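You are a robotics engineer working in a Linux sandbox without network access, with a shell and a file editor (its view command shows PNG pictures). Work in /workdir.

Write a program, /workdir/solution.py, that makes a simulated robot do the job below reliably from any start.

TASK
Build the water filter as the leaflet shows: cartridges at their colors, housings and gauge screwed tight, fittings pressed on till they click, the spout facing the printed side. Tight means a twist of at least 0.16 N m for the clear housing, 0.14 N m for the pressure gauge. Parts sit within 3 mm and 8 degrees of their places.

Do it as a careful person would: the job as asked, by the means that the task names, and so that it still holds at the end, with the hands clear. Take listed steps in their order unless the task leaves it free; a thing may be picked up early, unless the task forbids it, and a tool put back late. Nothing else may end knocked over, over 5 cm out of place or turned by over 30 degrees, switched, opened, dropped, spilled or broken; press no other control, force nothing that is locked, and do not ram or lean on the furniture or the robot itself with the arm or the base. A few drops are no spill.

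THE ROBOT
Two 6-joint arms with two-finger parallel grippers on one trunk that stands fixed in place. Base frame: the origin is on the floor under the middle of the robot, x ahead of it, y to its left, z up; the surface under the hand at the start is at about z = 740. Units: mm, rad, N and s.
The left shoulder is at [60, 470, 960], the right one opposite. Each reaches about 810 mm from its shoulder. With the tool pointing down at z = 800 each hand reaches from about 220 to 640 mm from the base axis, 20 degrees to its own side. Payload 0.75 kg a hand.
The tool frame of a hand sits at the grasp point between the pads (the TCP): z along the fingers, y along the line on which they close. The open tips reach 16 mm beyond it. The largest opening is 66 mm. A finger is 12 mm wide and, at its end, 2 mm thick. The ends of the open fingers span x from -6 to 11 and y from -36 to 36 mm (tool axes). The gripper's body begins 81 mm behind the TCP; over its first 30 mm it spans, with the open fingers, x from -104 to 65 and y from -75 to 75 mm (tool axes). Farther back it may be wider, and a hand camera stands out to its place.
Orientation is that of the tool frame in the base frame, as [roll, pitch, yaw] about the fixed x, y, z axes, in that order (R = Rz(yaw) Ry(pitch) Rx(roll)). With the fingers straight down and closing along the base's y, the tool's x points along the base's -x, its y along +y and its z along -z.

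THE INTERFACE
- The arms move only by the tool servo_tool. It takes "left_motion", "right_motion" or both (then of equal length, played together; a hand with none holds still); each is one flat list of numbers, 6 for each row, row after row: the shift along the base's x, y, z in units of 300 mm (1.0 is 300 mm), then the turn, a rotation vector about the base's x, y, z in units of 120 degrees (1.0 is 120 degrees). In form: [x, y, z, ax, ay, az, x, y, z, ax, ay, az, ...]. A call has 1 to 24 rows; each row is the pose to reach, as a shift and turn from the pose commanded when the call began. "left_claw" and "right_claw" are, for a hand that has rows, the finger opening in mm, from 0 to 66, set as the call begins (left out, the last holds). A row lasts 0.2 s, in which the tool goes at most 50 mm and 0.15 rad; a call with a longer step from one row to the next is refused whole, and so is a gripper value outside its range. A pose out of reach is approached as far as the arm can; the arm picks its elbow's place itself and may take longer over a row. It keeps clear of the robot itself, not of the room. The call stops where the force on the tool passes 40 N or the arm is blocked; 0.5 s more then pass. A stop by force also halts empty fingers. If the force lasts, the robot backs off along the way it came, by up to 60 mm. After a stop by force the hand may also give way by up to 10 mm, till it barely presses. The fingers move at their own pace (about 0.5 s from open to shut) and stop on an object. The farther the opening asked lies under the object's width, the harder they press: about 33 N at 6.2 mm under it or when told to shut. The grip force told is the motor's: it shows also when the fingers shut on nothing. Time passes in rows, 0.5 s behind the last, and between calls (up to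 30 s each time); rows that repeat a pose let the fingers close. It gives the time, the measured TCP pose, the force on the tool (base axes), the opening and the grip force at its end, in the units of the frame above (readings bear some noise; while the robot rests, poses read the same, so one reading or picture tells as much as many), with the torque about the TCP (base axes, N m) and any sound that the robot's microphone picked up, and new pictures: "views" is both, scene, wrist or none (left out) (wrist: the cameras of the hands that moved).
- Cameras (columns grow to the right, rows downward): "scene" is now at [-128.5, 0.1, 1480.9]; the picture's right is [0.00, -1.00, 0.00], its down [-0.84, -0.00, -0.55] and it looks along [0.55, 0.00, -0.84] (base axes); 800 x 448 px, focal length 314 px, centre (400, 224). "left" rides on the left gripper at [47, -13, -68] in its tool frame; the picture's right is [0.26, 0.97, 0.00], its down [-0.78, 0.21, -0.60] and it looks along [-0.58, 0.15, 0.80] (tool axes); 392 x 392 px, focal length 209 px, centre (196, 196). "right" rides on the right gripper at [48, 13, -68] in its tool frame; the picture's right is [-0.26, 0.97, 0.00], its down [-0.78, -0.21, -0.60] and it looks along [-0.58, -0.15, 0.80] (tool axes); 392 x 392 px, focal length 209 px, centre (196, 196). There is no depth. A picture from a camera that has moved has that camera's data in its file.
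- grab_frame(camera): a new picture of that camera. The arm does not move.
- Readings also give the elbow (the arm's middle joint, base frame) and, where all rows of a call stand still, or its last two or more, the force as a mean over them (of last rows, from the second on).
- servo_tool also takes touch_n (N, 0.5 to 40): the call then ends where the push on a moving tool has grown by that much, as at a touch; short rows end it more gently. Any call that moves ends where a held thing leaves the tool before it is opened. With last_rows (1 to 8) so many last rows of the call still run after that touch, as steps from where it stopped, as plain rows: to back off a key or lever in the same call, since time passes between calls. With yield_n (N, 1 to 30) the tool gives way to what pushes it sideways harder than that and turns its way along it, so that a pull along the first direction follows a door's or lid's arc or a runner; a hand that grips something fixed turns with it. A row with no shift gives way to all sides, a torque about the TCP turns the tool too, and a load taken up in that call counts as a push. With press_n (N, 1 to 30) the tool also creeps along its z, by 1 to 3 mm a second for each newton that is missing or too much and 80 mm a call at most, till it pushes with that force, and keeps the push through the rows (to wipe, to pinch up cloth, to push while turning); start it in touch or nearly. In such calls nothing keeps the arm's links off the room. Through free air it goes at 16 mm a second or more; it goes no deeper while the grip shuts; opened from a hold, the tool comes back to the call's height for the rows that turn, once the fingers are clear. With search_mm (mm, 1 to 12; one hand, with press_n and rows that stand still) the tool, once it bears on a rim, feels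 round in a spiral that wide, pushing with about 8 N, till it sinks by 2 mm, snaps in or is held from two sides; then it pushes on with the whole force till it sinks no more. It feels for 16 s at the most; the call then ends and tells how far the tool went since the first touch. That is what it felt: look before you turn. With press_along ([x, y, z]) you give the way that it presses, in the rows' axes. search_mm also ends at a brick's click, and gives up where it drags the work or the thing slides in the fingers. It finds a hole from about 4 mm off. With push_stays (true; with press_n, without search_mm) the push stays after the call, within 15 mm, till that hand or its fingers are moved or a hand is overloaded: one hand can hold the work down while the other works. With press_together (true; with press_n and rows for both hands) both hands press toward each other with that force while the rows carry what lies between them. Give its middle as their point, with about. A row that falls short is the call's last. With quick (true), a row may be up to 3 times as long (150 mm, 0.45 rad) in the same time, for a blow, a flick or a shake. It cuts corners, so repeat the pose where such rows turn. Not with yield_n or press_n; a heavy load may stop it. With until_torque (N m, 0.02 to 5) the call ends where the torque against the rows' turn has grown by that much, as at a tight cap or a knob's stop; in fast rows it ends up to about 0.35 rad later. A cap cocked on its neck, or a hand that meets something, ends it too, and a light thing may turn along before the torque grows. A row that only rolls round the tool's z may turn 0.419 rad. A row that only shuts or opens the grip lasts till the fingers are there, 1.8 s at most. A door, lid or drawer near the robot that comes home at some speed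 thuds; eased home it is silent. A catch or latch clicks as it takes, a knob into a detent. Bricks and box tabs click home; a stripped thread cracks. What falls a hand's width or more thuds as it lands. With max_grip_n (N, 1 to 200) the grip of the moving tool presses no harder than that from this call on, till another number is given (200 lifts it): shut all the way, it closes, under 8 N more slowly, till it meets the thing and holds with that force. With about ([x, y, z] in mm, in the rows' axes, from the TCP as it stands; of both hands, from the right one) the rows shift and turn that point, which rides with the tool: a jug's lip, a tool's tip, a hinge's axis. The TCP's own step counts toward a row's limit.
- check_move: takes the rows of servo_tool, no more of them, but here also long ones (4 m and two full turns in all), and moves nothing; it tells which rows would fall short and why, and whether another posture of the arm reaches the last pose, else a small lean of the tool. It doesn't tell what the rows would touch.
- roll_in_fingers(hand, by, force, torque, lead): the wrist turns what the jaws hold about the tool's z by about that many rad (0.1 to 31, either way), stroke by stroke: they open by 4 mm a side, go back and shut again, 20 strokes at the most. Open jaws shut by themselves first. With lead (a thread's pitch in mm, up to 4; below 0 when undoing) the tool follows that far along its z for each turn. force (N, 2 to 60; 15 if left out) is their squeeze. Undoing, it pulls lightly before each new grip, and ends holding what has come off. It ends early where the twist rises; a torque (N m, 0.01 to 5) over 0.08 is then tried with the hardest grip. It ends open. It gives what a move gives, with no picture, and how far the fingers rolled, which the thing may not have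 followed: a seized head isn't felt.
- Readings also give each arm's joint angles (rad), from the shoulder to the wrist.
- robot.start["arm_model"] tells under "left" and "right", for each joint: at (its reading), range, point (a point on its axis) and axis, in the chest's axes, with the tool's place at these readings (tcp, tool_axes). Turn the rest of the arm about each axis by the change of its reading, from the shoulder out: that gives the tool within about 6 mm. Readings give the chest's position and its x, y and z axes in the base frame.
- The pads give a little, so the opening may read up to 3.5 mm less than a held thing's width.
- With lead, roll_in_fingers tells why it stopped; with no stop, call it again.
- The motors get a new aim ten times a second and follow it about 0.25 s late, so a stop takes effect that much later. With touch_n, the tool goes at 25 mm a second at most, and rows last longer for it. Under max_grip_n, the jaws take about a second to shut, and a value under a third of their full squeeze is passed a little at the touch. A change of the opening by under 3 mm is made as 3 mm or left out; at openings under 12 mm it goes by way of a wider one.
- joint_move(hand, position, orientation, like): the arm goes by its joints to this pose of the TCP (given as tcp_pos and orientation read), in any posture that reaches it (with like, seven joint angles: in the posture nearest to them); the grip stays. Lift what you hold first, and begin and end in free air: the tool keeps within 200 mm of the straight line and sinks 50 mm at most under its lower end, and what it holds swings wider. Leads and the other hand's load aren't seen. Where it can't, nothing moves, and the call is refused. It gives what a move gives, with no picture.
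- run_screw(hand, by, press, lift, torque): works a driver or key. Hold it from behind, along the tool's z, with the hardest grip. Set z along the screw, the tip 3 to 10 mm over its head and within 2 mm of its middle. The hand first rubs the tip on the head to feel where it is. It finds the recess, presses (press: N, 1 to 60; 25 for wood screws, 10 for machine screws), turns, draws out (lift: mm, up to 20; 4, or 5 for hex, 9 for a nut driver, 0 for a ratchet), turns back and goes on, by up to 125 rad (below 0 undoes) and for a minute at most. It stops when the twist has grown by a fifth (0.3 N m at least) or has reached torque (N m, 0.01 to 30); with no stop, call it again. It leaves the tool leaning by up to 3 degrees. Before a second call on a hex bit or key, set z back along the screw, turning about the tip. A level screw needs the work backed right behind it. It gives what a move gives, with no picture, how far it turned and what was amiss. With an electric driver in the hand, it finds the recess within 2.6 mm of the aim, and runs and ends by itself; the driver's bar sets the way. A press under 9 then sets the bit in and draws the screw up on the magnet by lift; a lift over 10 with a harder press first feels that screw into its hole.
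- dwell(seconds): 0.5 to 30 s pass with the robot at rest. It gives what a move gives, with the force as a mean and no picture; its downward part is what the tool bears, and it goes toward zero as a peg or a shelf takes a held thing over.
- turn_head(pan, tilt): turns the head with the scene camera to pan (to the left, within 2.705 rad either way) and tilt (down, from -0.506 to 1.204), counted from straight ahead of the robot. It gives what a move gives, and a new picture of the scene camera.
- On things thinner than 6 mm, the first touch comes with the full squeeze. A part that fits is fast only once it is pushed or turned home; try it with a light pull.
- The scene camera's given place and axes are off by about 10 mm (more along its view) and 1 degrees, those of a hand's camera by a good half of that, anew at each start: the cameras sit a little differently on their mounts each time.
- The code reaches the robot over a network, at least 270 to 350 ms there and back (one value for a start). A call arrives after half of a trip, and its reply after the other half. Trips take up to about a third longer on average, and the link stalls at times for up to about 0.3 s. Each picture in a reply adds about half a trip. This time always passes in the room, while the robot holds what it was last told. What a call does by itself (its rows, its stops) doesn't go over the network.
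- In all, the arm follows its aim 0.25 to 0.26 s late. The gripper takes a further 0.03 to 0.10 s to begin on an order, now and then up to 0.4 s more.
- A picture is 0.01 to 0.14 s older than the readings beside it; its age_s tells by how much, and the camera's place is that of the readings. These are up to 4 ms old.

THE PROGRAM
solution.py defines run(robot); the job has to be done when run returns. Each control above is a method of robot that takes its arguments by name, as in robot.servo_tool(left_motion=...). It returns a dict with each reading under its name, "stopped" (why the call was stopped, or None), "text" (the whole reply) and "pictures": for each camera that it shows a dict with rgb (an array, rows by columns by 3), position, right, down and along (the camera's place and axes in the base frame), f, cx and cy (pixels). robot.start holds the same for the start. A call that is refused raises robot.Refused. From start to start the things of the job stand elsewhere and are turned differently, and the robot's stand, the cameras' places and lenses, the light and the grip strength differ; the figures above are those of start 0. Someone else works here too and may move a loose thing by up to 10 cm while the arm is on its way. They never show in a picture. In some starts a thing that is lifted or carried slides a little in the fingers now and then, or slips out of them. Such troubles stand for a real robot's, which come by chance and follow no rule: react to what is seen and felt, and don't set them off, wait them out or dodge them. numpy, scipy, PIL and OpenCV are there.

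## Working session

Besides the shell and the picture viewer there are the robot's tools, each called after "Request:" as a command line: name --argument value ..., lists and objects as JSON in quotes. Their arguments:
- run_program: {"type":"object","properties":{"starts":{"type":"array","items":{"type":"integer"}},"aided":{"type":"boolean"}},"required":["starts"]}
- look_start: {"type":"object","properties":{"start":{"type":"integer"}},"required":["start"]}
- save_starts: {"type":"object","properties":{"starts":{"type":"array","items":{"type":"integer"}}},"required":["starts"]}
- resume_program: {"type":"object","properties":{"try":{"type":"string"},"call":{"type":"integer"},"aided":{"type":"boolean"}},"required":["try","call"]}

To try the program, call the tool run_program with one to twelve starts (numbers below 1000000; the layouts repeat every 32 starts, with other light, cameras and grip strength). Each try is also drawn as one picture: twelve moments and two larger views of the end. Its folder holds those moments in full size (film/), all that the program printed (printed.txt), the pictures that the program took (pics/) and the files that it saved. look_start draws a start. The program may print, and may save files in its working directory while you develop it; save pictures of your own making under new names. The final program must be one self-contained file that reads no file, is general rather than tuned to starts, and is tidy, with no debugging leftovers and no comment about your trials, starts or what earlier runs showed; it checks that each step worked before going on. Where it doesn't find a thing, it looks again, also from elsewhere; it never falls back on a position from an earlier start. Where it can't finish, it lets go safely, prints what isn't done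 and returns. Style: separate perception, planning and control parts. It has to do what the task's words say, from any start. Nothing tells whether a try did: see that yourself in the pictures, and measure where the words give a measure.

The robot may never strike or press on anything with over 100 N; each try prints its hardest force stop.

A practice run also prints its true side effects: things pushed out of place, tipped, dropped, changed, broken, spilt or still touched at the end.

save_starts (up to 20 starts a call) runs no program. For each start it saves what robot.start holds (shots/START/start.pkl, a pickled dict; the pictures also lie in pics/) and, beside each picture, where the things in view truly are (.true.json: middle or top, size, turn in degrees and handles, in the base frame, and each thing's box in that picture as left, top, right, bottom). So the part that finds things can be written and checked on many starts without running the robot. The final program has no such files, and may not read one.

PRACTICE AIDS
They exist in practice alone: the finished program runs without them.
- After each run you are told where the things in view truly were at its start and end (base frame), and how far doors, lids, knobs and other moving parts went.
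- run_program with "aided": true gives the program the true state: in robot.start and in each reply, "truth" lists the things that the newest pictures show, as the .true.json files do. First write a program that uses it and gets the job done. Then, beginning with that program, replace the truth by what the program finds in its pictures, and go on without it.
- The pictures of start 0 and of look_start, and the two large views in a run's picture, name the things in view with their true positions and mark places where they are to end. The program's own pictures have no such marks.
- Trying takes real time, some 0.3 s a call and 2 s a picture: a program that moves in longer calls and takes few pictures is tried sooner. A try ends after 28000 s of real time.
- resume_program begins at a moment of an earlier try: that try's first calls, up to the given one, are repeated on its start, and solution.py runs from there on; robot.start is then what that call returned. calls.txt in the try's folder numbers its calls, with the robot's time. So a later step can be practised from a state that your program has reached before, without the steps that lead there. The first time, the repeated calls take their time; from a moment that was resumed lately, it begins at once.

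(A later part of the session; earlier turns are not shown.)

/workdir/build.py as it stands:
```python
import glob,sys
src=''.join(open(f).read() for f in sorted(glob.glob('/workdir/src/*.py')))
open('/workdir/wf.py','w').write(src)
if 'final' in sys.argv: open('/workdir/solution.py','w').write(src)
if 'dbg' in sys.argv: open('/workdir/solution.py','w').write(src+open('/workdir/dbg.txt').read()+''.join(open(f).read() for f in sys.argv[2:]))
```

```bash
cd /workdir; grep -E '^(FLIP|FLIPPED|RIGHTING|RIGHTED|!!)' runs/049_start21*/t.txt | grep -v 'no forced' | sed 's/runs.049_start//; s/.t.txt//' | cut -c1-160 | grep -v '^...:FLIP ' | head -120
```

```text
210:FLIPPED blue cap True 2 est-true [  9.4  17.2 -14.5] tilt 95/180 [112 p32 460s]
210:RIGHTING blue cap 2 est-true [  9.4  17.2 -14.5] tilt 95/180 [115 p33 466s]
210:RIGHTING blue cap 0 est-true [4.4 0.7 0.5] tilt 0/0 [148 p39 528s]
210:RIGHTED blue cap True 1 [148 p39 528s]
210:FLIPPED pressure gauge False 1 est-true [-6.9  2.4  0. ] tilt 93/90 [187 p48 597s]
210:RIGHTING pressure gauge 1 est-true [-6.9  2.4  0. ] tilt 93/90 [190 p49 602s]
210:RIGHTING pressure gauge 0 est-true [1.4 3.1 0.2] tilt 0/0 [215 p53 646s]
210:RIGHTED pressure gauge True 1 [215 p53 646s]
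210:FLIPPED green flow knob False 1 est-true [-7.6  1.6 -0.2] tilt 90/90 [248 p62 704s]
210:RIGHTING green flow knob 1 est-true [-7.6  1.6 -0.2] tilt 90/90 [251 p63 709s]
210:RIGHTING green flow knob 1 est-true [ 8.6  3.8 -0.2] tilt 90/90 [275 p67 749s]
210:RIGHTING green flow knob 0 est-true [-8.1  1.2  0. ] tilt 0/0 [301 p71 790s]
210:RIGHTED green flow knob True 2 [301 p71 790s]
210:FLIPPED inlet elbow False 2 est-true [-10.5   7.8   1.6] tilt 91/90 Tyaw -92 [330 p83 888s]
210:RIGHTING inlet elbow 2 est-true [-10.5   7.8   1.6] tilt 91/90 Tyaw -92 [333 p84 892s]
210:RIGHTED inlet elbow True 0 [333 p84 892s]
211:FLIPPED blue cap True 2 est-true [-4.8  0.1  0.5] tilt 180/180 [98 p26 432s]
211:RIGHTING blue cap 2 est-true [-4.8  0.1  0.5] tilt 180/180 [101 p27 437s]
211:RIGHTING blue cap 0 est-true [-5.   0.5  0.5] tilt 0/0 [139 p33 496s]
211:RIGHTED blue cap True 1 [139 p33 496s]
211:FLIPPED pressure gauge False 1 est-true [ 3.8 -1.2  0. ] tilt 93/90 [171 p42 569s]
211:RIGHTING pressure gauge 1 est-true [ 3.8 -1.2  0. ] tilt 93/90 [174 p43 575s]
211:RIGHTING pressure gauge 0 est-true [-0.9 -0.1  0.2] tilt 0/0 [206 p47 618s]
211:RIGHTED pressure gauge True 1 [206 p47 618s]
211:FLIPPED red port cap False 1 est-true [-3.9  0.3  0. ] tilt 88/90 [249 p57 688s]
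211:RIGHTING red port cap 1 est-true [-3.9  0.3  0. ] tilt 88/90 [253 p58 694s]
211:RIGHTING red port cap 0 est-true [-3.7  0.1  0.5] tilt 0/0 [276 p62 729s]
211:RIGHTED red port cap True 1 [276 p62 729s]
211:FLIPPED rubber seal True 1 est-true [-3.1 -0.6  1. ] tilt 90/90 [312 p69 791s]
211:RIGHTING rubber seal 1 est-true [-3.1 -0.6  1. ] tilt 90/90 [316 p70 798s]
211:RIGHTING rubber seal 0 est-true [-0.9 -0.8  0.5] tilt 0/0 [340 p74 843s]
211:RIGHTED rubber seal True 1 [340 p74 843s]
212:FLIPPED blue cap True 2 est-true [-0.6  0.5  0.5] tilt 180/180 [97 p27 433s]
212:RIGHTING blue cap 2 est-true [-0.6  0.5  0.5] tilt 180/180 [101 p28 440s]
212:RIGHTING blue cap 0 est-true [-0.1  1.1  0.5] tilt 0/0 [131 p34 497s]
212:RIGHTED blue cap True 1 [131 p34 497s]
212:FLIPPED pressure gauge True 3 est-true [-1.4 -0.6  0.2] tilt 180/180 [195 p45 615s]
212:RIGHTING pressure gauge 3 est-true [-1.4 -0.6  0.2] tilt 180/180 [199 p46 622s]
212:RIGHTING pressure gauge 1 est-true [16.4 10.   0. ] tilt 93/90 [225 p50 675s]
212:RIGHTING pressure gauge 0 est-true [-1.2  2.6  0.2] tilt 0/0 [252 p54 715s]
212:RIGHTED pressure gauge True 2 [252 p54 715s]
212:!! Mishap: the green flow knob is not where it was [257 p57 730s]
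212:FLIPPED green flow knob False 0 est-true [-0.4  0.5  0. ] tilt 0/0 [276 p65 763s]
212:RIGHTING green flow knob 0 est-true [-0.4  0.5  0. ] tilt 0/0 [279 p66 768s]
212:RIGHTED green flow knob True 0 [279 p66 768s]
212:FLIPPED blue cap True 2 est-true [-0.3  0.6  0.5] tilt 180/180 [312 p73 823s]
212:RIGHTING blue cap 2 est-true [-0.3  0.6  0.5] tilt 180/180 [316 p74 829s]
212:RIGHTING blue cap 0 est-true [-0.8  1.2  0.5] tilt 0/0 [348 p80 889s]
212:RIGHTED blue cap True 1 [348 p80 889s]
213:FLIPPED blue cap True None est-true [-0.7 -0.9 10.1] tilt 180/1 [98 p27 415s]
213:RIGHTING blue cap None est-true [-0.7 -0.9 10.1] tilt 180/1 [101 p28 420s]
213:!! Mishap: the fingers missed the blue cap [110 p30 430s]
213:RIGHTING blue cap None est-true [0.1 0.2 0.4] tilt 180/170 [123 p33 451s]
213:RIGHTING blue cap 0 est-true [-1.1 -0.6  0.5] tilt 0/0 [157 p39 514s]
213:RIGHTED blue cap True 1 [157 p39 514s]
213:FLIPPED pressure gauge True 3 est-true [-2.   0.   0.2] tilt 180/180 [225 p52 621s]
213:RIGHTING pressure gauge 3 est-true [-2.   0.   0.2] tilt 180/180 [228 p53 626s]
213:RIGHTING pressure gauge 1 est-true [15.8  2.7  0. ] tilt 93/90 [262 p57 686s]
213:RIGHTING pressure gauge 0 est-true [-0.7 -1.7  0.2] tilt 0/0 [293 p61 736s]
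213:RIGHTED pressure gauge True 2 [293 p61 736s]
213:FLIPPED red port cap False 1 est-true [-2.8 -0.1  0. ] tilt 90/90 [325 p70 794s]
213:RIGHTING red port cap 1 est-true [-2.8 -0.1  0. ] tilt 90/90 [328 p71 799s]
213:RIGHTING red port cap 0 est-true [-1.2  0.7  0.5] tilt 0/0 [359 p75 845s]
213:RIGHTED red port cap True 1 [359 p75 845s]
213:FLIPPED inlet elbow False 2 est-true [-8.6  2.3  1.6] tilt 91/90 Tyaw -109 [367 p80 871s]
213:RIGHTING inlet elbow 2 est-true [-8.6  2.3  1.6] tilt 91/90 Tyaw -109 [371 p81 876s]
213:RIGHTED inlet elbow True 0 [371 p81 876s]
214:FLIPPED blue cap True 2 est-true [4.1 1.2 0.5] tilt 180/180 [87 p24 383s]
214:RIGHTING blue cap 2 est-true [4.1 1.2 0.5] tilt 180/180 [90 p25 387s]
214:RIGHTING blue cap 0 est-true [6.1 0.5 0.5] tilt 0/0 [122 p31 446s]
214:RIGHTED blue cap True 1 [122 p31 446s]
214:!! Mishap: the pressure gauge is not where it was [129 p34 464s]
214:FLIPPED pressure gauge True 3 est-true [-5.3  3.  -0.8] tilt 177/180 [179 p44 558s]
214:RIGHTING pressure gauge 3 est-true [-5.3  3.  -0.8] tilt 177/180 [182 p45 563s]
214:RIGHTING pressure gauge 1 est-true [16.5 12.2  0. ] tilt 93/90 [208 p49 616s]
214:RIGHTING pressure gauge 0 est-true [-2.   4.6  0.2] tilt 0/0 [241 p55 665s]
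214:RIGHTED pressure gauge True 2 [241 p55 665s]
214:FLIPPED green flow knob False 1 est-true [-12.7  -5.4  -0.2] tilt 90/90 [276 p64 723s]
214:RIGHTING green flow knob 1 est-true [-12.7  -5.4  -0.2] tilt 90/90 [280 p65 729s]
214:RIGHTING green flow knob 0 est-true [-4.8  3.5  0. ] tilt 0/0 [305 p69 767s]
214:RIGHTED green flow knob True 1 [305 p69 767s]
214:FLIPPED rubber seal True 1 est-true [4.4 2.  1. ] tilt 90/90 [342 p76 827s]
214:RIGHTING rubber seal 1 est-true [4.4 2.  1. ] tilt 90/90 [345 p77 831s]
214:RIGHTING rubber seal 0 est-true [4.2 0.1 0.5] tilt 0/0 [368 p81 874s]
214:RIGHTED rubber seal True 1 [368 p81 874s]
215:FLIPPED blue cap True 2 est-true [-3.3 -3.1  0.5] tilt 180/180 [107 p31 464s]
215:RIGHTING blue cap 2 est-true [-3.3 -3.1  0.5] tilt 180/180 [111 p32 470s]
215:RIGHTING blue cap 0 est-true [  3.  -39.1 -15.5] tilt 94/0 [142 p38 534s]
215:RIGHTED blue cap True 1 [142 p38 534s]
215:FLIPPED pressure gauge True 3 notruth [201 p49 641s]
215:RIGHTING pressure gauge 3 notruth [205 p50 648s]
215:RIGHTING pressure gauge 1 notruth [227 p54 695s]
215:RIGHTING pressure gauge 0 notruth [253 p58 746s]
215:RIGHTED pressure gauge True 2 [253 p58 746s]
215:FLIPPED red port cap False 1 est-true [-25.5 -12.9   1. ] tilt 0/90 [293 p67 816s]
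215:RIGHTING red port cap 1 est-true [-25.5 -12.9   1. ] tilt 0/90 [296 p68 821s]
215:RIGHTING red port cap 1 est-true [-48.4 -15.4   1. ] tilt 0/90 [318 p72 858s]
215:RIGHTING red port cap 0 est-true [-39.2 -13.2   0.5] tilt 0/0 [345 p76 910s]
215:RIGHTED red port cap True 2 [345 p76 910s]
215:!! Mishap: the blue cap is not where it was [350 p79 923s]
215:!! Mishap: the blue cap is not where it was [366 p84 953s]
215:FLIPPED blue cap False 0 est-true [  2.8 -38.5 -15.5] tilt 94/0 [378 p87 971s]
215:RIGHTING blue cap 0 est-true [  2.8 -38.5 -15.5] tilt 94/0 [381 p88 977s]
215:RIGHTED blue cap True 0 [381 p88 977s]
```

```bash
cd /workdir; cat src/50_job.py
```

```text
# ============================================================================================= job

PARKED = {hand: solve_arm(rot_z(side * 50 * DEG) @ pose(280, 0, 130) @ rot_y(np.pi)) for hand, side in zip(HANDS, (1, -1))}
SCREW_TORQUE = 0.36
# How deep a part has to be on before it is let go (mm), and how hard it is pushed to get there (N).
ENGAGEMENT = {SEAL: (5, 4), CAP: (2, 4), GAUGE: (4.5, 8), HOUSING: (98, 6), **{kind: (10, 6) for kind in CARTRIDGES}}
SCREW_GRIPS = {GAUGE: (PLATE_TOP + 37, 52.0), HOUSING: (PLATE_TOP + 125, MAX_OPENING)}


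@dataclass
class Load:
    """A part in a hand, with its pose in the tool frame."""
    arm: Arm
    thing: Thing
    grasp: Grasp
    held: np.ndarray

    @property
    def pose(self):
        return self.arm.tool @ self.held

    @property
    def mouth(self):
        return self.held[:3, 3]

    def tool_for(self, part_pose):
        return part_pose @ inverse(self.held)

    def is_held(self):
        return -0.25 * self.grasp.width - 2 < self.arm.width - self.grasp.width < 4 and self.arm.width > 2.5


class Job:
    """Surveys the table, brings the base within reach and works through the leaflet, checking each step."""

    def __init__(self, robot):
        self.link = Link(robot)
        self.world = World(robot.start)
        self.planner = Planner(self.world)
        self.arms = {hand: Arm(self.link, hand, self.world.calibration) for hand in HANDS}
        self.places = leaflet_steps()

    def run(self):
        if self.persist(self.survey, 3):
            self.persist(self.position_base, 5)
            for place in self.places:
                self.link.clicked = False
                if not self.persist(lambda: self.advance(place), 10) and place.part is None:
                    break
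        self.recover()
        left = [str(place) for place in self.places if not place.done]
        print('Not done, or not surely: ' + ', '.join(left) if left else 'The filter is built.')

    def persist(self, step, mishaps):
        """Repeats a step until it tells that its aim is reached; False if that fails too often."""
        self.planner.restlessness = 0.0
        for _ in range(mishaps + 14):
            try:
                if step():
                    return True
            except TROUBLES as mishap:
                print('Mishap:', mishap)
                self.planner.restlessness += 0.5
                self.recover()
                mishaps -= 1
                if not mishaps:
                    break
        return False

    def recover(self):
        """Lets go, draws both hands back and parks them."""
        for arm in self.arms.values():
            try:
                if not self.is_parked(arm):
                    arm.relax()
                    arm.open(min(arm.width + 12, MAX_OPENING))
                    arm.line(backed(arm.tool, 30))
            except TROUBLES as mishap:
                print('Could not draw back:', mishap)
            try:
                self.park(arm)
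            except TROUBLES as mishap:
                print('Could not park:', mishap)

    # ---- getting about and looking

    def travel(self, arm, goal, opening=None, load=None):
        """Moves over everything to a posture, empty (setting the opening) or with a load."""
        if load is None:
            way = self.planner.route(arm.hand, arm.q, goal, self.planner.relief(), max(opening or 0, arm.width))
        else:
            way = self.planner.route(arm.hand, arm.q, goal, self.planner.relief(load.thing), arm.width,
                                     carry(load.held, load.thing.kind.skin))
        if way is None:
            raise Mishap('there is no free way')
        arm.follow(way, claw=opening)

    @staticmethod
    def is_parked(arm):
        return np.abs(arm.q - PARKED[arm.hand]).max() < 0.1

    def park(self, arm):
        if not self.is_parked(arm):
            self.travel(arm, PARKED[arm.hand])
            arm.resync()

    def use(self, hand):
        """The arm of this hand, once the other is out of its way."""
        self.park(self.arms[HANDS[hand == HANDS[0]]])
        return self.arms[hand]

    def look(self, arm):
        return self.world.view(arm.photograph(), arm.hand)

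    def look_from(self, hand, q):
        self.travel(self.use(hand), q, MAX_OPENING)
        return self.look(self.arms[hand])

    def views_of(self, point, distance, slant=0.0, count=1):
        """Pictures of a point from different sides; each is taken when it is asked for."""
        return (self.look_from(*outlook) for outlook in self.planner.outlooks(point, distance, slant, count))

    def look_at_base(self, arm):
        view = self.look(arm)
        if not self.world.find_base(view):
            raise Mishap('the base is not where it was')
        return view

    def overview(self):
        for arm in self.arms.values():
            self.park(arm)
        view = self.world.view(self.link.overview(), 'scene')
        self.world.find_base(view)
        self.world.review(view)
        return view

    def survey(self):
        """Finds furniture, base and parts, and calibrates both arms by looking at the base."""
        world = self.world
        for arm in self.arms.values():
            self.park(arm)
        overview = self.link.overview()
        world.find_furniture(world.view(overview, 'scene'))
        if not world.find_base(world.view(overview, 'scene')):
            raise Mishap('the base is not in sight')
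        world.review(world.view(overview, 'scene'))
        readings = {hand: [] for hand in HANDS}
        for hand in HANDS:
            for q in self.planner.calibration_postures(hand, self.planner.relief(), 6):
                self.travel(self.use(hand), q, MAX_OPENING)
                readings[hand].append(self.arms[hand].photograph())
        if min(world.calibrate(overview, readings).values()) < 4:
            raise Mishap('too few good views of the base')
        for thing in world.loose():
            thing.pose = None
        world.find_furniture(world.view(overview, 'scene'))
        world.review(world.view(overview, 'scene'))
        for hand in HANDS:
            for reading in readings[hand]:
                world.inspect(world.view(reading, hand))
        return True

    def take_stock(self):
        """Checks where all loose parts are. While one is missing, the hands' cameras search the table, then the base."""
        world, overview = self.world, self.overview()
        self.confirm(overview)
        for side, (x, y) in product((1, -1), ((620, 380), (620, 110), (330, 110), (330, 380))):
            for view in self.views_of(np.array([x, side * y, TABLE_Z]), 320) if world.missing() else []:
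                world.inspect(view)
                world.discover(view, (x, side * y), 260)
                self.confirm()
        for x in (-100, 0, 100):
            if world.missing() and world.tumbled:
                point = carry(world.base.pose, (x, 0, BOSS_TOP))
                views = list(filter(world.find_base, self.views_of(point, 250, 25 * DEG, 2)))
                for thing in world.missing() if len(views) > 1 else []:
                    world.identify(views, thing, point)
        if world.missing():
            world.refuted.clear()
            world.tumbled = True

    def confirm(self, overview=None):
        """Looks closely at each part that has only been guessed; for a wrong guess the overview may offer another."""
        world = self.world
        for _ in range(3 + len(world.doubtful())):
            for thing in world.doubtful()[:1]:
                if not self.examine(thing):
                    world.disprove(thing)
                    if overview:
                        world.discover(overview, *WORK_AREA)
        for thing in world.doubtful():
            thing.pose = None

    def examine(self, thing):
        """Looks down on a part, from two sides if it may lie askew; tells whether it is there.

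        The gauge is looked at aslant, as its dial hides its body from straight above.
        """
        world, point = self.world, carry(thing.pose, thing.kind.middle)
        slant = 25 * DEG if thing.kind is GAUGE else 15 * DEG * world.tumbled
        views = list(self.views_of(point, 260, slant, 1 + world.tumbled))
        if len(views) > 1:
            return world.identify(views, thing, point)
        if not views or not world.refine(views[0], thing, UNCONFIRMED):
            return False
        world.inspect(views[0])
        return True

    # ---- picking and putting

    def plan(self, things, place, clearing):
        """The part that is easiest to move, and its move."""
        postures = {hand: arm.q for hand, arm in self.arms.items()}
        moves = [(thing, self.planner.transfer(thing, place, postures, clearing)) for thing in things]
        return min([item for item in moves if item[1] is not None], key=lambda item: item[1].cost, default=(None, None))

    def scout(self, thing, move):
        """Looks at a part from near where the hand is to take it; failing that, from above."""
        world = self.world
        lookout = self.planner.lookout(move.hand, thing.pose @ move.turn @ move.grasp.tool, thing)
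        if lookout is not None:
            view = self.look_from(move.hand, lookout)
            if world.refine(view, thing, thing.doubt) or world.refine(view, thing, 60):
                return world.inspect(view)
        if not self.examine(thing):
            thing.pose = None
            raise Mishap(f'the {thing.kind.name} is not where it was')

    def close_on(self, arm, T, grasp):
        """Goes in from hovering and grips; gives the pose aimed at, which is higher if the fingertips touch down early."""
        arm.settle(raised(backed(T, HOVER), 4), PAD, 1.0, 4)
        arm.line(raised(T, 4), 6)
        left = arm.glide(T, PAD)
        if left > 4:
            raise Mishap('the fingers met something')
        T = raised(T, left + 2) if left > 0.6 else T
        arm.settle(T, PAD, 0.9, 3)
        arm.grip(grasp.force)
        return T

    def pick(self, thing, move):
        """Takes a part. The last look from hovering can be a poor one; after several mishaps, the scouting has to do."""
        arm, grasp, before = self.use(move.hand), move.grasp, thing.pose
        self.travel(arm, arm.posture(raised(backed(before @ move.turn @ grasp.tool, HOVER), 4)), grasp.opening)
        there = self.world.refine(self.look(arm), thing, 5) or self.planner.restlessness >= 1
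        if not there or (np.abs(between(before, thing.pose)) > np.repeat((12, 0.25), 3)).any():
            thing.doubt = UNCONFIRMED
            raise Mishap(f'the {thing.kind.name} is not where it was')
        T = self.close_on(arm, thing.pose @ move.turn @ grasp.tool, grasp)
        off = between(arm.tool @ pose(*PAD), T @ pose(*PAD)) * (1, 0, 1, 0, 1, not thing.kind.round)
        load = Load(arm, thing, grasp, pose(*PAD) @ twist(off) @ pose(*-PAD) @ inverse(grasp.tool))
        if not load.is_held():
            thing.doubt = UNCONFIRMED
            raise Mishap(f'the fingers missed the {thing.kind.name}')
        return load

    @staticmethod
    def draw_out(load):
        """Draws a part out from under the edge of the robot's platform, so that it can be lifted."""
        way = CLEAR_OF_PLATFORM - carry(load.pose, load.thing.kind.vertices)[:, 0].min()
        if way > 0:
            load.arm.line(pose(way, 0, 3) @ load.arm.tool, 5)

    def check_load(self, load, view):
        """Makes sure that the part is still held, and measures how it sits in the fingers if the view shows that."""
        if not load.is_held():
            raise Mishap(f'the {load.thing.kind.name} slipped away')
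        load.thing.pose = load.pose
        fit = self.world.measure_held(view, load.thing, load.arm.tool @ pose(*PAD))
        if fit is not None:
            load.thing.pose, load.held = fit.pose, inverse(load.arm.tool) @ fit.pose

    def put_down(self, load, target, rest):
        arm, thing = load.arm, load.thing
        self.travel(arm, arm.posture(raised(load.tool_for(target), 20)), load=load)
        self.check_load(load, self.look(arm))
        T = load.tool_for(target)
        arm.line(raised(T, 6), 5)
        arm.settle(raised(T, 6), PAD, 1.2, 4)
        arm.glide(raised(T, -2), PAD, 2.5, 3)
        spot = load.pose @ inverse(thing.kind.rests[rest])
        thing.pose, thing.rest, thing.doubt = on_table(*spot[:2, 3], heading(spot)) @ thing.kind.rests[rest], rest, 5.0
        if thing.kind is CAP and rest == 1:
            self.tip_over(arm, thing)
        self.let_go(arm, load.grasp.opening)

    @staticmethod
    def tip_over(arm, cap):
        """A cap does not stay on its rim. Held lightly, it is tilted over its edge so far that it will settle upright."""
        open_side = -cap.pose[:3, 2]
        arm.grip(3)
        arm.line(pose(*17 * open_side) @ raised(arm.tool, -4), 3)
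        cap.pose, cap.rest, cap.doubt = on_table(*(cap.pose[:3, 3] + CAP.radius * open_side)[:2]), 0, UNCONFIRMED

    @staticmethod
    def let_go(arm, opening):
        arm.relax()
        arm.open(opening)
        arm.line(backed(arm.tool, HOVER), 8)

    def shift(self, things, place, clearing=None, depth=2):
        """Moves one of the parts one step toward its place, or else something that keeps the hands from them."""
        thing, move = self.plan(things, place, clearing)
        if move is not None:
            self.scout(thing, move)
            thing, move = self.plan([thing], place, clearing)
        if move is None:
            for thing in things if depth else []:
                obstacle, base = self.planner.obstacle(thing), clearing.base if clearing else self.world.base.pose
                if obstacle is not None:
                    area = [(drum(170, 0, 1, 'mask'), thing.spot)] + (clearing.pieces if clearing else built(base, self.places))
                    return self.shift([obstacle], self.place_of(obstacle), Clearing(area, base), depth - 1)
            for thing in things:
                thing.doubt = UNCONFIRMED
            raise Mishap(f'no hand can take the {place.kind.name}')
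        load = self.pick(thing, move)
        try:
            self.draw_out(load)
            if move.rest is None:
                self.insert(load, place, inverse(self.world.base.pose @ place.mount(place.release)) @ move.target)
            else:
                self.put_down(load, move.target, move.rest)
        except TROUBLES:
            if thing.mount is None:
                self.get_rid_of(load)
            raise

    def get_rid_of(self, load):
        """After a mishap, puts down what the hand still holds; a part that is not put down has to be looked for."""
        arm, thing = load.arm, load.thing
        for _ in range(3):
            refuge = load.is_held() and self.planner.refuge(arm.hand, arm.q, thing, load.held, load.grasp.opening)
            try:
                if refuge:
                    return self.put_down(load, *refuge)
            except TROUBLES as mishap:
                print('Mishap:', mishap)
                self.planner.restlessness += 0.5
        thing.pose, self.world.tumbled = None, True

    # ---- the base

    def position_base(self):
        """Drags the base to where the hands can work on it and makes room around it; tells whether all stands well."""
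        self.take_stock()
        drags = ((way, blockers, self.planner.base_grasp(way, blockers)) for way, blockers in self.planner.base_drags(self.places))
        way, blockers, hold = next((drag for drag in drags if drag[2] is not None), ([self.world.base.pose], [], None))
        blockers += self.planner.hemmed_in(way[-1], self.places)
        if blockers:
            area = [(BASE.solids[0], T) for T in way] + built(way[-1], self.places)
            self.shift(blockers[:1], self.place_of(blockers[0]), Clearing(area, way[-1]))
        elif hold is not None:
            self.drag(way, *hold)
        return hold is None and not blockers

    def place_of(self, thing):
        return next(place for place in self.places if place.kind is thing.kind and place.part is None)

    def drag(self, way, hand, grasp):
        world, arm = self.world, self.use(hand)
        self.travel(arm, arm.posture(raised(backed(world.base.pose @ grasp.tool, HOVER), 4)), MAX_OPENING)
        self.look_at_base(arm)
        if length(between(way[0], world.base.pose)[:2]) > 10:
            raise Mishap('the base is not where it was')
        self.close_on(arm, world.base.pose @ grasp.tool, grasp)
        held = inverse(arm.tool) @ world.base.pose
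        if abs(arm.width - grasp.width) > 5:
            raise Mishap('the fingers missed the base')
        try:
            arm.haul([blend(A, B, share) @ inverse(held) for A, B in zip(way, way[1:]) for share in (0.5, 1)])
        finally:
            world.move_base(8, 5, arm.tool @ held)
        self.let_go(arm, MAX_OPENING)

    # ---- building

    def advance(self, place):
        """Does the next thing that the place needs; tells whether it is done."""
        place.fixed |= place.fixing == 'press' and self.link.clicked
        if place.part is None:
            self.fetch(place)
        elif not place.seen:
            self.verify(place)
        elif place.kind is SPOUT and abs(place.turn_left) > 3 * DEG:
            self.true_up(place)
        elif place.fixing == 'press':
            self.press_with_fingertips(place)
        else:
            self.screw(place)
        return place.done

    def fetch(self, place):
        """Moves a part toward its place; one that is caught askew comes first."""
        self.take_stock()
        things = self.world.loose(place.kind)
        if not things:
            raise Mishap(f'no {place.kind.name} is in sight')
        self.shift([thing for thing in things if thing.rest is None] or things, place)

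    def opening_of(self, place, view=None):
        """The pose of a part that just meets its place; a cartridge that it goes over is measured first."""
        T = self.world.base.pose @ place.mount(place.entry)
        if place.kind in (CAP, HOUSING):
            under = next(other for other in self.places if other.xy == place.xy and other.kind in CARTRIDGES)
            T[:2, 3] = self.world.centre_of(view if place.kind is CAP else None, under)[:2]
        return T

    def insert(self, load, place, turn):
        """Brings the part onto its port or post, presses a fitting on, and lets go.

        A housing that does not go on is taken to be upside down, which hardly shows.
        """
        arm = load.arm
        self.travel(arm, arm.posture(raised(load.tool_for(self.opening_of(place) @ turn), 15)), load=load)
        for offset in ((0, 0), (0, 0), (0, 0), (1.3, 0), (0, 1.3), (-1.3, 0), (0, -1.3)):
            T = pose(*offset) @ load.tool_for(self.opening_of(place, self.look_with(load)) @ turn)
            if arm.posture(T)[4] < LEAST_WRIST_BEND:
                raise Mishap(f'the {place.kind.name} has turned too far in the fingers')
            if length(arm.error(T, load.mouth)[:2]) > 12:
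                self.travel(arm, arm.posture(raised(T, 15)), load=load)
            elif self.engage(load, place, turn, T):
                break
        else:
            if place.kind is HOUSING:
                load.held, self.world.tumbled = HOUSING.flipped(load.held), True
            raise Mishap(f'the {place} does not go on')
        for _ in range(3):
            twisted = between(load.pose, self.world.base.pose @ place.seat)[5]
            if place.kind is ELBOW and abs(twisted) > 2.5 * DEG and not self.link.clicked:
                self.swivel(arm, load.held, twisted)
                self.look_with(load, engaged=True)
        place.part, load.thing.mount = load.thing, place.seat
        self.world.move_base(0, 0)
        if place.fixing == 'press' and place.kind is not SPOUT:
            self.press(arm, load.mouth, 32)
        self.let_go(arm, load.grasp.opening)

    @staticmethod
    def swivel(arm, held, turn):
        """Turns a part that stands loose on its port; `held` is its pose in the tool frame."""
        way = arm.tool @ held @ rot_z(turn * np.linspace(0.2, 1, 5)) @ inverse(held)
        if abs(turn) > 6 * DEG:
            arm.follow([arm.posture(T) for T in way])
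        arm.settle(way[-1], held[:3, 3], 0.4, 5)

    def true_up(self, place):
        """Grips the spout, which stands loose on its port, and turns it to face the right way."""
        world, found = self.world, self.planner.swivelling(place)
        if found is None:
            raise Mishap(f'no hand reaches the {place}')
        arm, grasp, mount, turn = self.use(found[0]), *found[1:]
        self.travel(arm, arm.posture(raised(backed(world.base.pose @ mount @ grasp.tool, HOVER), 4)), grasp.opening)
        self.look_at_base(arm)
        place.seen = False
        self.close_on(arm, world.base.pose @ mount @ grasp.tool, grasp)
        self.swivel(arm, inverse(grasp.tool), turn)
        self.let_go(arm, grasp.opening)

    def engage(self, load, place, turn, T):
        """Lowers the part, which meets its place with the tool at T. If it does not go on, lifts it and gives False."""
        arm, (depth, push) = load.arm, ENGAGEMENT.get(place.kind, (6, 9))
        arm.line(raised(T, 12), 5)
        arm.settle(raised(T, 12), load.mouth, 1.5, 3)
        if arm.enter(T, load.mouth, 4, push) < 2:
            if place.release < place.entry - 4:
                T = load.tool_for(self.world.base.pose @ place.mount(place.release) @ turn)
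                arm.glide(T, load.mouth, 5 if place.kind is HOUSING else 3, push)
            if self.link.clicked:
                return True
            self.look_with(load, engaged=True)
            if load.pose[2, 3] < TABLE_Z + place.entry - depth:
                return True
        arm.line(raised(arm.tool, max(0, place.entry + TABLE_Z + 15 - load.pose[2, 3])), 6)
        return False

    def look_with(self, load, engaged=False):
        """Measures the base, and the part in the hand. With the part engaged, the camera may be too near to find the base."""
        load.thing.pose = load.pose
        view = self.look(load.arm)
        if not self.world.find_base(view) and not engaged:
            raise Mishap('the base is not where it was')
        self.check_load(load, view)
        return view

    def verify(self, place):
        """Makes sure by sight that the part sits on its place. If it is seen askew or elsewhere, it is loose again."""
        world, thing, views = self.world, place.part, []
        at_hand = [self.look(arm) for arm in self.arms.values() if not self.is_parked(arm) and place.kind is not SPOUT]
        point = carry(world.base.pose @ place.seat, thing.kind.middle)
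        for view in filter(world.find_base, chain(at_hand, self.views_of(point, 200, 35 * DEG, 2))):
            place.seen = world.sits(view, place)
            if place.seen:
                return
            views.append(view)
        if len(views) > 1 and not place.fixed:
            thing.pose, thing.mount, world.tumbled = None, None, True
            if not world.caught(views[-2:], place):
                self.take_stock()
            if thing.pose is not None:
                place.part = None
        if place.part is not None:
            world.seat(place)
        raise Mishap(f'the {place} does not sit well')

    def press(self, arm, point, most_read=np.inf):
        """Pushes down ever harder until it clicks, or the hand slides. The hand is kept from turning, and the part with it."""
        q, start, steering = arm.q, arm.tool, np.zeros(6)
        for force in range(6, 40, 3):
            error = arm.error(start, point)
            if self.link.clicked or length(error[:3]) > 8 or length(arm.read('ft_force')) > most_read:
                break
            steering += 0.6 * np.linalg.solve(jacobian(q, point), np.r_[0, 0, 0, error[3:]])
            try:
                arm.send([arm.strain(q, (0, 0, -force), point) + steering] * 2)
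            except Overload:
                break

    def press_with_fingertips(self, place):
        thing, (tools, opening) = place.part, pushes_of(place.kind)
        found = self.planner.best_way(thing.pose @ tools[:, None], opening, self.planner.relief(thing), lean_weight=3.0)
        if found is None:
            raise Mishap(f'no hand reaches the {place}')
        arm, tool = self.use(found[0]), tools[found[1]]
        self.travel(arm, arm.posture(raised(backed(thing.pose @ tool, HOVER), 8)), opening)
        self.look_at_base(arm)
        T = thing.pose @ tool
        arm.settle(raised(backed(T, HOVER), 8), FINGERTIP, 1.0, 4)
        arm.line(raised(T, 8), 6)
        arm.settle(raised(T, 8), FINGERTIP, 1.0, 4)
        place.seen = False
        arm.open(0.6 * opening)
        arm.enter(T, FINGERTIP, 6, 4)
        self.press(arm, FINGERTIP)
        arm.relax()
        arm.open(opening)
        arm.line(raised(arm.tool, 4))
        arm.line(backed(arm.tool, HOVER), 8)
        if not self.link.clicked:
            raise Mishap(f'the {place} does not click')

    def screw(self, place):
        """Turns the part on, stroke by stroke, until it is tight."""
        world, thing = self.world, place.part
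        height, opening = SCREW_GRIPS[thing.kind]
        found = self.planner.screwing(carry(world.base.pose, (*place.xy, height)), opening, self.planner.relief(thing))
        if found is None:
            raise Mishap(f'no hand can turn the {place}')
        arm, first, last = self.use(found[0]), *found[1:]

        def stance(z, roll):
            return np.r_[arm.posture(pose(*carry(world.base.pose, (*place.xy, z))) @ rot_y(np.pi))[:5], roll]

        def bear_down(force):
            arm.send([arm.strain(stance(arm.tool[2, 3] - TABLE_Z, arm.q[5]), (0, 0, -force), TCP)])

        self.travel(arm, stance(height + HOVER, first), opening)
        self.look_at_base(arm)
        T = world.calibration.tool(arm.hand, stance(height, first))
        arm.settle(raised(T, HOVER), TCP, 1.0, 4)
        place.seen = False
        arm.line(T, 6)
        for _ in range(int(5.5 * 2 * np.pi / (last - first)) + 2):
            arm.settle(T, TCP)
            arm.grip(20)
            if abs(arm.width - 2 * thing.kind.radius) > 5:
                raise Mishap(f'the fingers missed the {place}')
            while arm.q[5] < last - 0.1:
                bear_down(3)
                if not arm.roll(min(60 * DEG, last - arm.q[5]), 0.15, until_torque=0.15):
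                    bear_down(8)
                    place.fixed = self.tighten(arm)
                    if place.fixed:
                        arm.open(opening)
                        arm.line(raised(T @ rot_z(arm.q[5] - first), HOVER), 8)
                        return
            arm.relax()
            arm.open(opening)
            arm.roll(first - arm.command[5], 0.39)
        raise Mishap(f'the {place} does not get tight')

    @staticmethod
    def tighten(arm):
        """Raises the twist well over what counts as tight; False if the part just turns on."""
        start = arm.q[5]
        arm.grip(200)
        while arm.twisting() < SCREW_TORQUE and arm.q[5] < min(start + 20 * DEG, JOINT_HIGH[5] - 4 * DEG):
            arm.roll((SCREW_TORQUE - arm.twisting()) / STIFFNESS[5] + 0.4 * DEG, 0.02)
        return arm.twisting() > 0.75 * SCREW_TORQUE


def run(robot):
    Job(robot).run()
```

```bash
cd /workdir; sed -n '/RIGHTING blue cap 2/,$p' runs/049_start215/t.txt | cut -c1-200 | head -150; cat dv.py | head -60
```

```text
RIGHTING blue cap 2 est-true [-3.3 -3.1  0.5] tilt 180/180 [111 p32 470s]
    refine p33 blue cap r2 ok share 0.74 n69 [381.  355.3] rest 2 est-true [-2.8 -2.4  0.5] tilt 180/180
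  pick blue cap left cost 11.1 grasp 45 w 47 lean 40>50 to [429.2 559.4] rest 1 [113 p33 479s]
    refine p34 blue cap r5 ok share 0.76 n74 [381.  355.2] rest 2 est-true [-2.8 -2.5  0.5] tilt 180/180
    glide left 0.1 [ 0.9  0.5 -0.1 -0.  -0.  -0.1] F 0.8 [119 p34 486s]
    gripped w 45.8 err [-0.5 -0.4  1.6  0.   0.3 -0.2] q [ -5.  43.  96. -24.  78. -24.] [121 p34 488s]
    held p35 blue cap share 0.80 n101 [ 1.5  0.1  4.  -0.3 -2.9 -0.3] est-true [-3.6 -3.9 -4.7] tilt 92/87
    glide left -0.3 [-0.3  0.7  0.3 -0.1  0.2 -0. ] F -0.4 [128 p35 506s]
    base p36 share 0.99 n145 moved [ 0.   0.1 -0. ] est-true [4.9 1.6] 0.3
    discover p36 [('blue cap', [439.0, 536.0])]
    refine p38 blue cap r25 ok share 1.00 n45 [436.8 534.6] rest 0 est-true [  3.  -39.1 -15.5] tilt 94/0
    askew p38 blue cap share 1.00 n82 [437.7 533.8 754.2] est-true [  3.9 -39.9  -9.8] tilt 94/8
    identify blue cap True 0 [142 p38 534s]
RIGHTING blue cap 0 est-true [  3.  -39.1 -15.5] tilt 94/0 [142 p38 534s]
RIGHTED blue cap True 1 [142 p38 534s]
FLIP pressure gauge [142 p38 534s]
    base p39 share 0.99 n145 moved [ 0.   0.1 -0. ] est-true [4.8 1.6] 0.3
    refine p40 pressure gauge r2 ok share 0.96 n104 [ 441.6 -237.7] rest 0 est-true [-1.2  0.6  0.2] tilt 0/0
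    refine p40 red port cap r2 ok share 0.91 n41 [ 378.4 -272. ] rest 0 est-true [-1.4 -0.7  0.5] tilt 0/0
  pick pressure gauge right cost 2.2 grasp 24 w 40.09653789473088 lean 50>40 to [ 339.7 -587.1] rest 1 [147 p40 548s]
    refine p41 pressure gauge r5 ok share 0.95 n122 [ 441.7 -237.9] rest 0 est-true [-1.1  0.3  0.2] tilt 0/0
    glide left -1.2 [ 0.5  2.4  1.2  0.4 -0.1 -0.3] F 1.0 [152 p41 553s]
    gripped w 38.0 err [-0.5 -0.6  0.8  0.1 -0.1 -0.3] q [ 48.  54.  74. -40.  88. 142.] [154 p41 555s]
    held p42 pressure gauge share 0.62 n95 [-0.2 -0.1 -0.2 -0.2  0.1  0.1] notruth
    glide left 2.2 [-0.7 -1.3 -2.2 -0.2  0.1  0.3] F 4.8 [161 p42 572s]
    base p43 share 0.99 n144 moved [0.  0.1 0. ] est-true [4.8 1.6] 0.3
    refine p44 pressure gauge r5 FAIL share 0.12 n16 [ 342.8 -613.9] rest 1 notruth
    refine p44 pressure gauge r60 ok share 0.62 n86 [ 356.5 -597.9] rest 1 notruth
  pick pressure gauge right cost 3.9 grasp 43 w 19.4 lean 33>60 to [ 355. -600.] rest 3 [169 p44 585s]
    refine p45 pressure gauge r5 ok share 0.68 n77 [ 357.4 -598.5] rest 1 notruth
    glide left -0.1 [ 0.5  0.4  0.1 -0.3 -0.2  0.7] F -1.1 [176 p45 593s]
    gripped w 18.2 err [ 0.1 -0.1  0.2 -0.3 -0.3  0.4] q [ -4.  19. 145. -90.  30. -57.] [177 p45 595s]
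    held p46 pressure gauge share 0.56 n87 [-0.6 -0.1  2.2 -0.4 -0.9  0.2] notruth
    glide left 2.1 [-0.1 -0.1 -2.1 -0.1 -0.   0.2] F 7.3 [185 p46 613s]
    base p47 share 0.99 n144 moved [ 0.   0.1 -0. ] est-true [4.7 1.6] 0.3
    discover p47 [('pressure gauge', [361.0, -611.0])]
    refine p49 pressure gauge r25 ok share 0.84 n51 [ 354.8 -600.5] rest 3 notruth
    identify pressure gauge True 3 [201 p49 641s]
FLIPPED pressure gauge True 3 notruth [201 p49 641s]
    base p50 share 0.99 n144 moved [ 0.   0.1 -0. ] est-true [4.6 1.6] 0.3
RIGHTING pressure gauge 3 notruth [205 p50 648s]
    refine p51 pressure gauge r2 ok share 0.64 n79 [ 354.6 -600.6] rest 3 notruth
  pick pressure gauge right cost 14.2 grasp 62 w 19.4 lean 40>50 to [ 358.5 -619.7] rest 1 [207 p51 662s]
    refine p52 pressure gauge r5 ok share 0.73 n99 [ 354.6 -600.7] rest 3 notruth
    glide left -0.0 [ 1.4 -0.2  0.  -0.  -0.3  0. ] F 0.8 [211 p52 667s]
    gripped w 18.5 err [-0.7 -0.3 -2.   0.1  0.   0.4] q [-22.  43.  92.  -3.  86.  -1.] [213 p52 669s]
    held p53 pressure gauge share 0.84 n122 [ 0.2  0.1  0.1  0.4 -0.3  0.3] notruth
    glide left 2.0 [-1.6  0.7 -2.   0.4  0.4 -0.1] F 4.5 [221 p53 686s]
    base p54 share 0.99 n144 moved [ 0.   0.1 -0. ] est-true [4.6 1.6] 0.3
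RIGHTING pressure gauge 1 notruth [227 p54 695s]
    refine p55 pressure gauge r5 FAIL share 0.28 n35 [ 376.2 -597.2] rest 1 notruth
    refine p55 pressure gauge r60 ok share 0.69 n87 [ 363.6 -599. ] rest 1 notruth
  pick pressure gauge right cost 9.7 grasp 25 w 40.09653789473088 lean 30>60 to [ 355. -600.] rest 0 [230 p55 712s]
    refine p56 pressure gauge r5 ok share 0.65 n87 [ 363.8 -598.8] rest 1 notruth
    glide left -0.5 [ 1.5 -0.1  0.5 -0.  -0.2  0.4] F -1.7 [237 p56 720s]
    gripped w 38.0 err [-1.3  0.1  0.3 -0.  -0.1  0. ] q [ -4.  22. 135. -64.  34. -43.] [240 p56 723s]
    held p57 pressure gauge share 0.68 n85 [-0.6 -0.1  0.4 -0.5  0.3  0.2] notruth
    glide left 2.6 [-0.3  0.  -2.6 -0.1  0.  -0. ] F 5.2 [247 p57 738s]
    base p58 share 0.99 n144 moved [-0.  0. -0.] est-true [4.6 1.6] 0.3
RIGHTING pressure gauge 0 notruth [253 p58 746s]
RIGHTED pressure gauge True 2 [253 p58 746s]
FLIP red port cap [253 p58 746s]
    base p59 share 0.99 n144 moved [ 0.  0. -0.] est-true [4.5 1.6] 0.3
    refine p60 red port cap r1 ok share 0.96 n44 [ 378.2 -271.7] rest 0 est-true [-1.6 -0.5  0.5] tilt 0/0
  pick red port cap right cost 2.2 grasp 14 w 20.04826894736544 lean 40>50 to [ 346.1 -281.8] rest 1 [256 p60 757s]
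    refine p61 red port cap r5 ok share 0.89 n42 [ 378.3 -271.8] rest 0 est-true [-1.5 -0.5  0.5] tilt 0/0
    glide left -0.4 [ 0.2  0.8  0.4 -0.5  0.6 -0.1] F -12.3 [264 p61 764s]
    gripped w 18.8 err [ 0.2 -1.3 -0.6 -0.6  1.  -0.2] q [35. 51. 77. -6. 92. -4.] [268 p61 768s]
    held p62 red port cap share 0.91 n43 [-3.7 -0.2 -0.5 -0.1 11.3  0. ] est-true [-25.5 -13.   18.8] tilt 0/79
    glide left 1.2 [-0.7  0.2 -1.2  0.   0.2  0.1] F 4.2 [277 p62 784s]
    base p63 share 0.99 n144 moved [ 0.  0. -0.] est-true [4.5 1.6] 0.3
!! Mishap: X no forced move [284 p63 796s]
    base p64 share 0.99 n144 moved [0. 0. 0.] est-true [4.4 1.6] 0.3
!! Mishap: X no forced move [285 p64 799s]
    base p65 share 0.99 n144 moved [ 0.  0. -0.] est-true [4.4 1.6] 0.3
    discover p65 [('red port cap', [357.0, -287.0])]
    refine p67 red port cap r25 ok share 1.00 n22 [ 354.3 -284.2] rest 1 est-true [-25.5 -12.9   1. ] tilt 0/90
    identify red port cap True 1 [293 p67 816s]
FLIPPED red port cap False 1 est-true [-25.5 -12.9   1. ] tilt 0/90 [293 p67 816s]
    base p68 share 0.99 n144 moved [0. 0. 0.] est-true [4.4 1.6] 0.3
RIGHTING red port cap 1 est-true [-25.5 -12.9   1. ] tilt 0/90 [296 p68 821s]
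    refine p69 red port cap r2 ok share 0.94 n48 [ 353.8 -284.7] rest 1 est-true [-25.9 -13.5   1. ] tilt 0/90
  pick red port cap right cost 12.7 grasp 46 w 20 lean 0>0 to [ 341.6 -294.4] rest 1 [298 p69 831s]
    refine p70 red port cap r5 ok share 0.94 n51 [ 353.6 -284.5] rest 1 est-true [-26.2 -13.3   1. ] tilt 0/90
    glide left 0.5 [-0.3 -0.2 -0.5 -0.2  0.1 -0.3] F 0.0 [304 p70 837s]
    gripped w 18.8 err [-0.7 -0.5 -0.5 -0.3  0.  -0.4] q [ 31.  24. 121.   1.  36.  52.] [305 p70 839s]
    held p71 red port cap share 0.85 n61 [-0.3 -0.1 -0.4  0.1 -0.2  0. ] est-true [-40.3 -14.5  20.7] tilt 0/90
    glide left 1.4 [-1.3 -0.1 -1.4 -0.3  0.2 -0.1] F 7.0 [312 p71 850s]
    base p72 share 0.99 n143 moved [ 0.  0. -0.] est-true [4.3 1.6] 0.3
RIGHTING red port cap 1 est-true [-48.4 -15.4   1. ] tilt 0/90 [318 p72 858s]
    refine p73 red port cap r5 FAIL share 0.49 n25 [ 331.4 -286.7] rest 1 est-true [-48.4 -15.4   1. ] tilt 0/90
    refine p73 red port cap r60 ok share 0.87 n45 [ 341.4 -285. ] rest 1 est-true [-38.4 -13.7   1. ] tilt 0/90
  pick red port cap right cost 10.7 grasp 14 w 20.04826894736544 lean 50>40 to [ 340. -285.] rest 0 [320 p73 872s]
    refine p74 red port cap r5 ok share 0.90 n46 [ 341.9 -286.2] rest 1 est-true [-37.9 -15.    1. ] tilt 0/90
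    glide left -0.4 [-0.8  0.1  0.4  0.2  0.1 -0.2] F -0.5 [330 p74 885s]
    gripped w 18.8 err [-0.5 -0.7  0.2  0.2 -0.  -0.3] q [   4.   34.  128.   72.   55. -154.] [331 p74 887s]
    held p75 red port cap share 0.87 n47 [ 0.1  0.2 -0.7 -0.1  0.1 -0. ] est-true [-38.8 -13.3  20.7] tilt 0/0
    glide left 3.1 [-0.6 -0.5 -3.1 -0.1 -0.  -0. ] F 7.1 [339 p75 901s]
    base p76 share 0.99 n143 moved [ 0.  0. -0.] est-true [4.3 1.6] 0.3
RIGHTING red port cap 0 est-true [-39.2 -13.2   0.5] tilt 0/0 [345 p76 910s]
RIGHTED red port cap True 2 [345 p76 910s]
FLIP blue cap [345 p76 910s]
    base p77 share 0.99 n143 moved [-0.  0. -0.] est-true [4.3 1.6] 0.3
    refine p78 blue cap r2 ok share 0.64 n52 [441.6 531.6] rest 2 est-true [  7.8 -42.1 -15.5] tilt 94/180
  pick blue cap left cost 2.2 grasp 18 w 47 lean 50>40 to [359.2 373.5] rest 1 [348 p78 920s]
    refine p79 blue cap r5 FAIL share 0.32 n27 [441.6 531.6] rest 2 est-true [  7.8 -42.1 -15.5] tilt 94/180
!! Mishap: the blue cap is not where it was [350 p79 923s]
    base p80 share 0.99 n143 moved [ 0.  0. -0.] est-true [4.3 1.6] 0.3
    refine p82 blue cap r25 ok share 0.95 n37 [436.4 536.4] rest 0 est-true [  2.7 -37.4 -15.5] tilt 94/0
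    askew p82 blue cap share 0.96 n76 [437.4 534.1 755.5] est-true [  3.6 -39.6  -8.5] tilt 94/4
    identify blue cap True 0 [361 p82 940s]
    refine p83 blue cap r2 ok share 0.76 n55 [439.5 533.9] rest 2 est-true [  5.7 -39.8 -15.5] tilt 94/180
  pick blue cap left cost 2.7 grasp 18 w 47 lean 50>40 to [372.2 371.1] rest 1 [363 p83 948s]
    refine p84 blue cap r5 FAIL share 0.26 n23 [439.5 533.9] rest 2 est-true [  5.7 -39.8 -15.5] tilt 94/180
!! Mishap: the blue cap is not where it was [366 p84 953s]
    base p85 share 0.98 n142 moved [-0.  0. -0.] est-true [4.2 1.6] 0.3
    discover p85 [('blue cap', [439.0, 537.0])]
    refine p87 blue cap r25 ok share 1.00 n45 [436.6 535.2] rest 0 est-true [  2.8 -38.5 -15.5] tilt 94/0
    askew p87 blue cap share 0.98 n79 [437.6 534.2 754.5] est-true [  3.8 -39.6  -9.5] tilt 94/8
    identify blue cap True 0 [378 p87 971s]
FLIPPED blue cap False 0 est-true [  2.8 -38.5 -15.5] tilt 94/0 [378 p87 971s]
    base p88 share 0.98 n142 moved [-0.  0.  0.] est-true [4.2 1.6] 0.3
RIGHTING blue cap 0 est-true [  2.8 -38.5 -15.5] tilt 94/0 [381 p88 977s]
RIGHTED blue cap True 0 [381 p88 977s]
import os,pickle,glob,time,sys
os.system('python3 /workdir/build.py')
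from wf import *
np.set_printoptions(precision=2,suppress=True,linewidth=170)
def data(s): return pickle.load(open(glob.glob(f'/workdir/runs/02[34]_start{s}/log.pkl')[0],'rb'))
def campose(p): return frame(np.array([p['right'],p['down'],p['along']]).T,p['position'])
def tr(L,name): return [t for t in L[2]['o']['truth'] if t['name']==name]
def draw(view,items,z=2,rot=False,txt=''):
    "items: (solids,T,others)"
    im=cv2.resize(view.image[:,:,::-1].clip(0,255).astype(np.uint8),None,fx=z,fy=z,interpolation=cv2.INTER_CUBIC)
    for solids,T,oth in items:
        P,px,n,st=view.outline(solids,T,oth)
        if not len(P): continue
        d,c=view.edge_offsets(px,n,st,2.5)
        for p,g in zip(px,(abs(d)<1)&(c>.2)): cv2.circle(im,tuple(int(round(v)) for v in (p+.5)*z-.5),1 if z>1.4 else 0,(0,255,0) if g else (0,0,255),-1)
    if rot: im=im[::-1,::-1].copy()
    cv2.putText(im,txt,(4,14),0,.45,(0,255,255)); return im
def sheet(ims,cols,out='/workdir/v/a.png'):
    ims=list(ims)
    while len(ims)%cols: ims.append(np.zeros_like(ims[0]))
    cv2.imwrite(out,np.vstack([np.hstack(ims[i:i+cols]) for i in range(0,len(ims),cols)]))
def getcal(s):
    cal=Calibration.__new__(Calibration); cal.state,cal.covariance,cal.mounts=pickle.load(open('/workdir/cals.pkl','rb'))[s]; return cal
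def sview(cal,L):
    p=L[2]['o']['pictures']['scene']; v=View(p,cal.scene_camera(p))
    v.wood=np.median(v.colours[v.mask([(box((350,700),(-450,450),(739,740),'wood'),np.eye(4))])],0); return v
def restore(st):
    W=World.__new__(World); c=W.calibration=Calibration.__new__(Calibration); c.state,c.covariance,c.mounts=st['cal']
    W.table=Thing(TABLE,st['table']); W.leaflet=Thing(LEAFLET,st['leaflet']); W.base=Thing(BASE,st['base']); W.refuted=[]; W.wood=st['wood']; W.tumbled=st.get('tumbled',False)
    W.parts=[Thing(k,*p) for k,p in zip(PARTS,st['parts'])]; return W
def rundir(r): return glob.glob('/workdir/runs/%s'%(r if '_' in str(r) else '%03d_*'%int(r)))[0]
def pic(r,n):
    o,st=pickle.load(open(rundir(r)+'/p%03d.pkl'%n,'rb')); W=restore(st); return W,W.view(o,list(o['pictures'])[0]),o
def snap(r,n):
    st,pl,a=pickle.load(open(rundir(r)+'/s%d.pkl'%n,'rb')); W=restore(st); P=leaflet_steps()
    for p,(i,*f) in zip(P,pl): p.part,p.fixed,p.seen=None if i is None else W.parts[i],bool(f[0] and p.fixing),f[-1]
    return W,P
def park(h): return PARKED[h]

def wrapped(angle): return (angle + np.pi) % (2 * np.pi) - np.pi
def crop(v,items,centre,half=40,z=5,txt=''):
    im=draw(v,items,z); p=((v.pixel(np.asarray(centre,float))+.5)*z).astype(int); h=half*z
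    im=cv2.copyMakeBorder(im,h,h,h,h,0); p=p.clip(0,np.array(im.shape[1::-1])-2*h)
    c=im[p[1]:p[1]+2*h,p[0]:p[0]+2*h].copy()
    if v.size[0]<500: c=c[::-1,::-1].copy()
    cv2.putText(c,txt,(2,12),0,.42,(0,255,255)); return c
def truths(o,kind): return [t for t in o['truth'] if t['name']=={'blue cap':'blue centering cap','spout':'chrome spout'}.get(kind.name,kind.name)]
```

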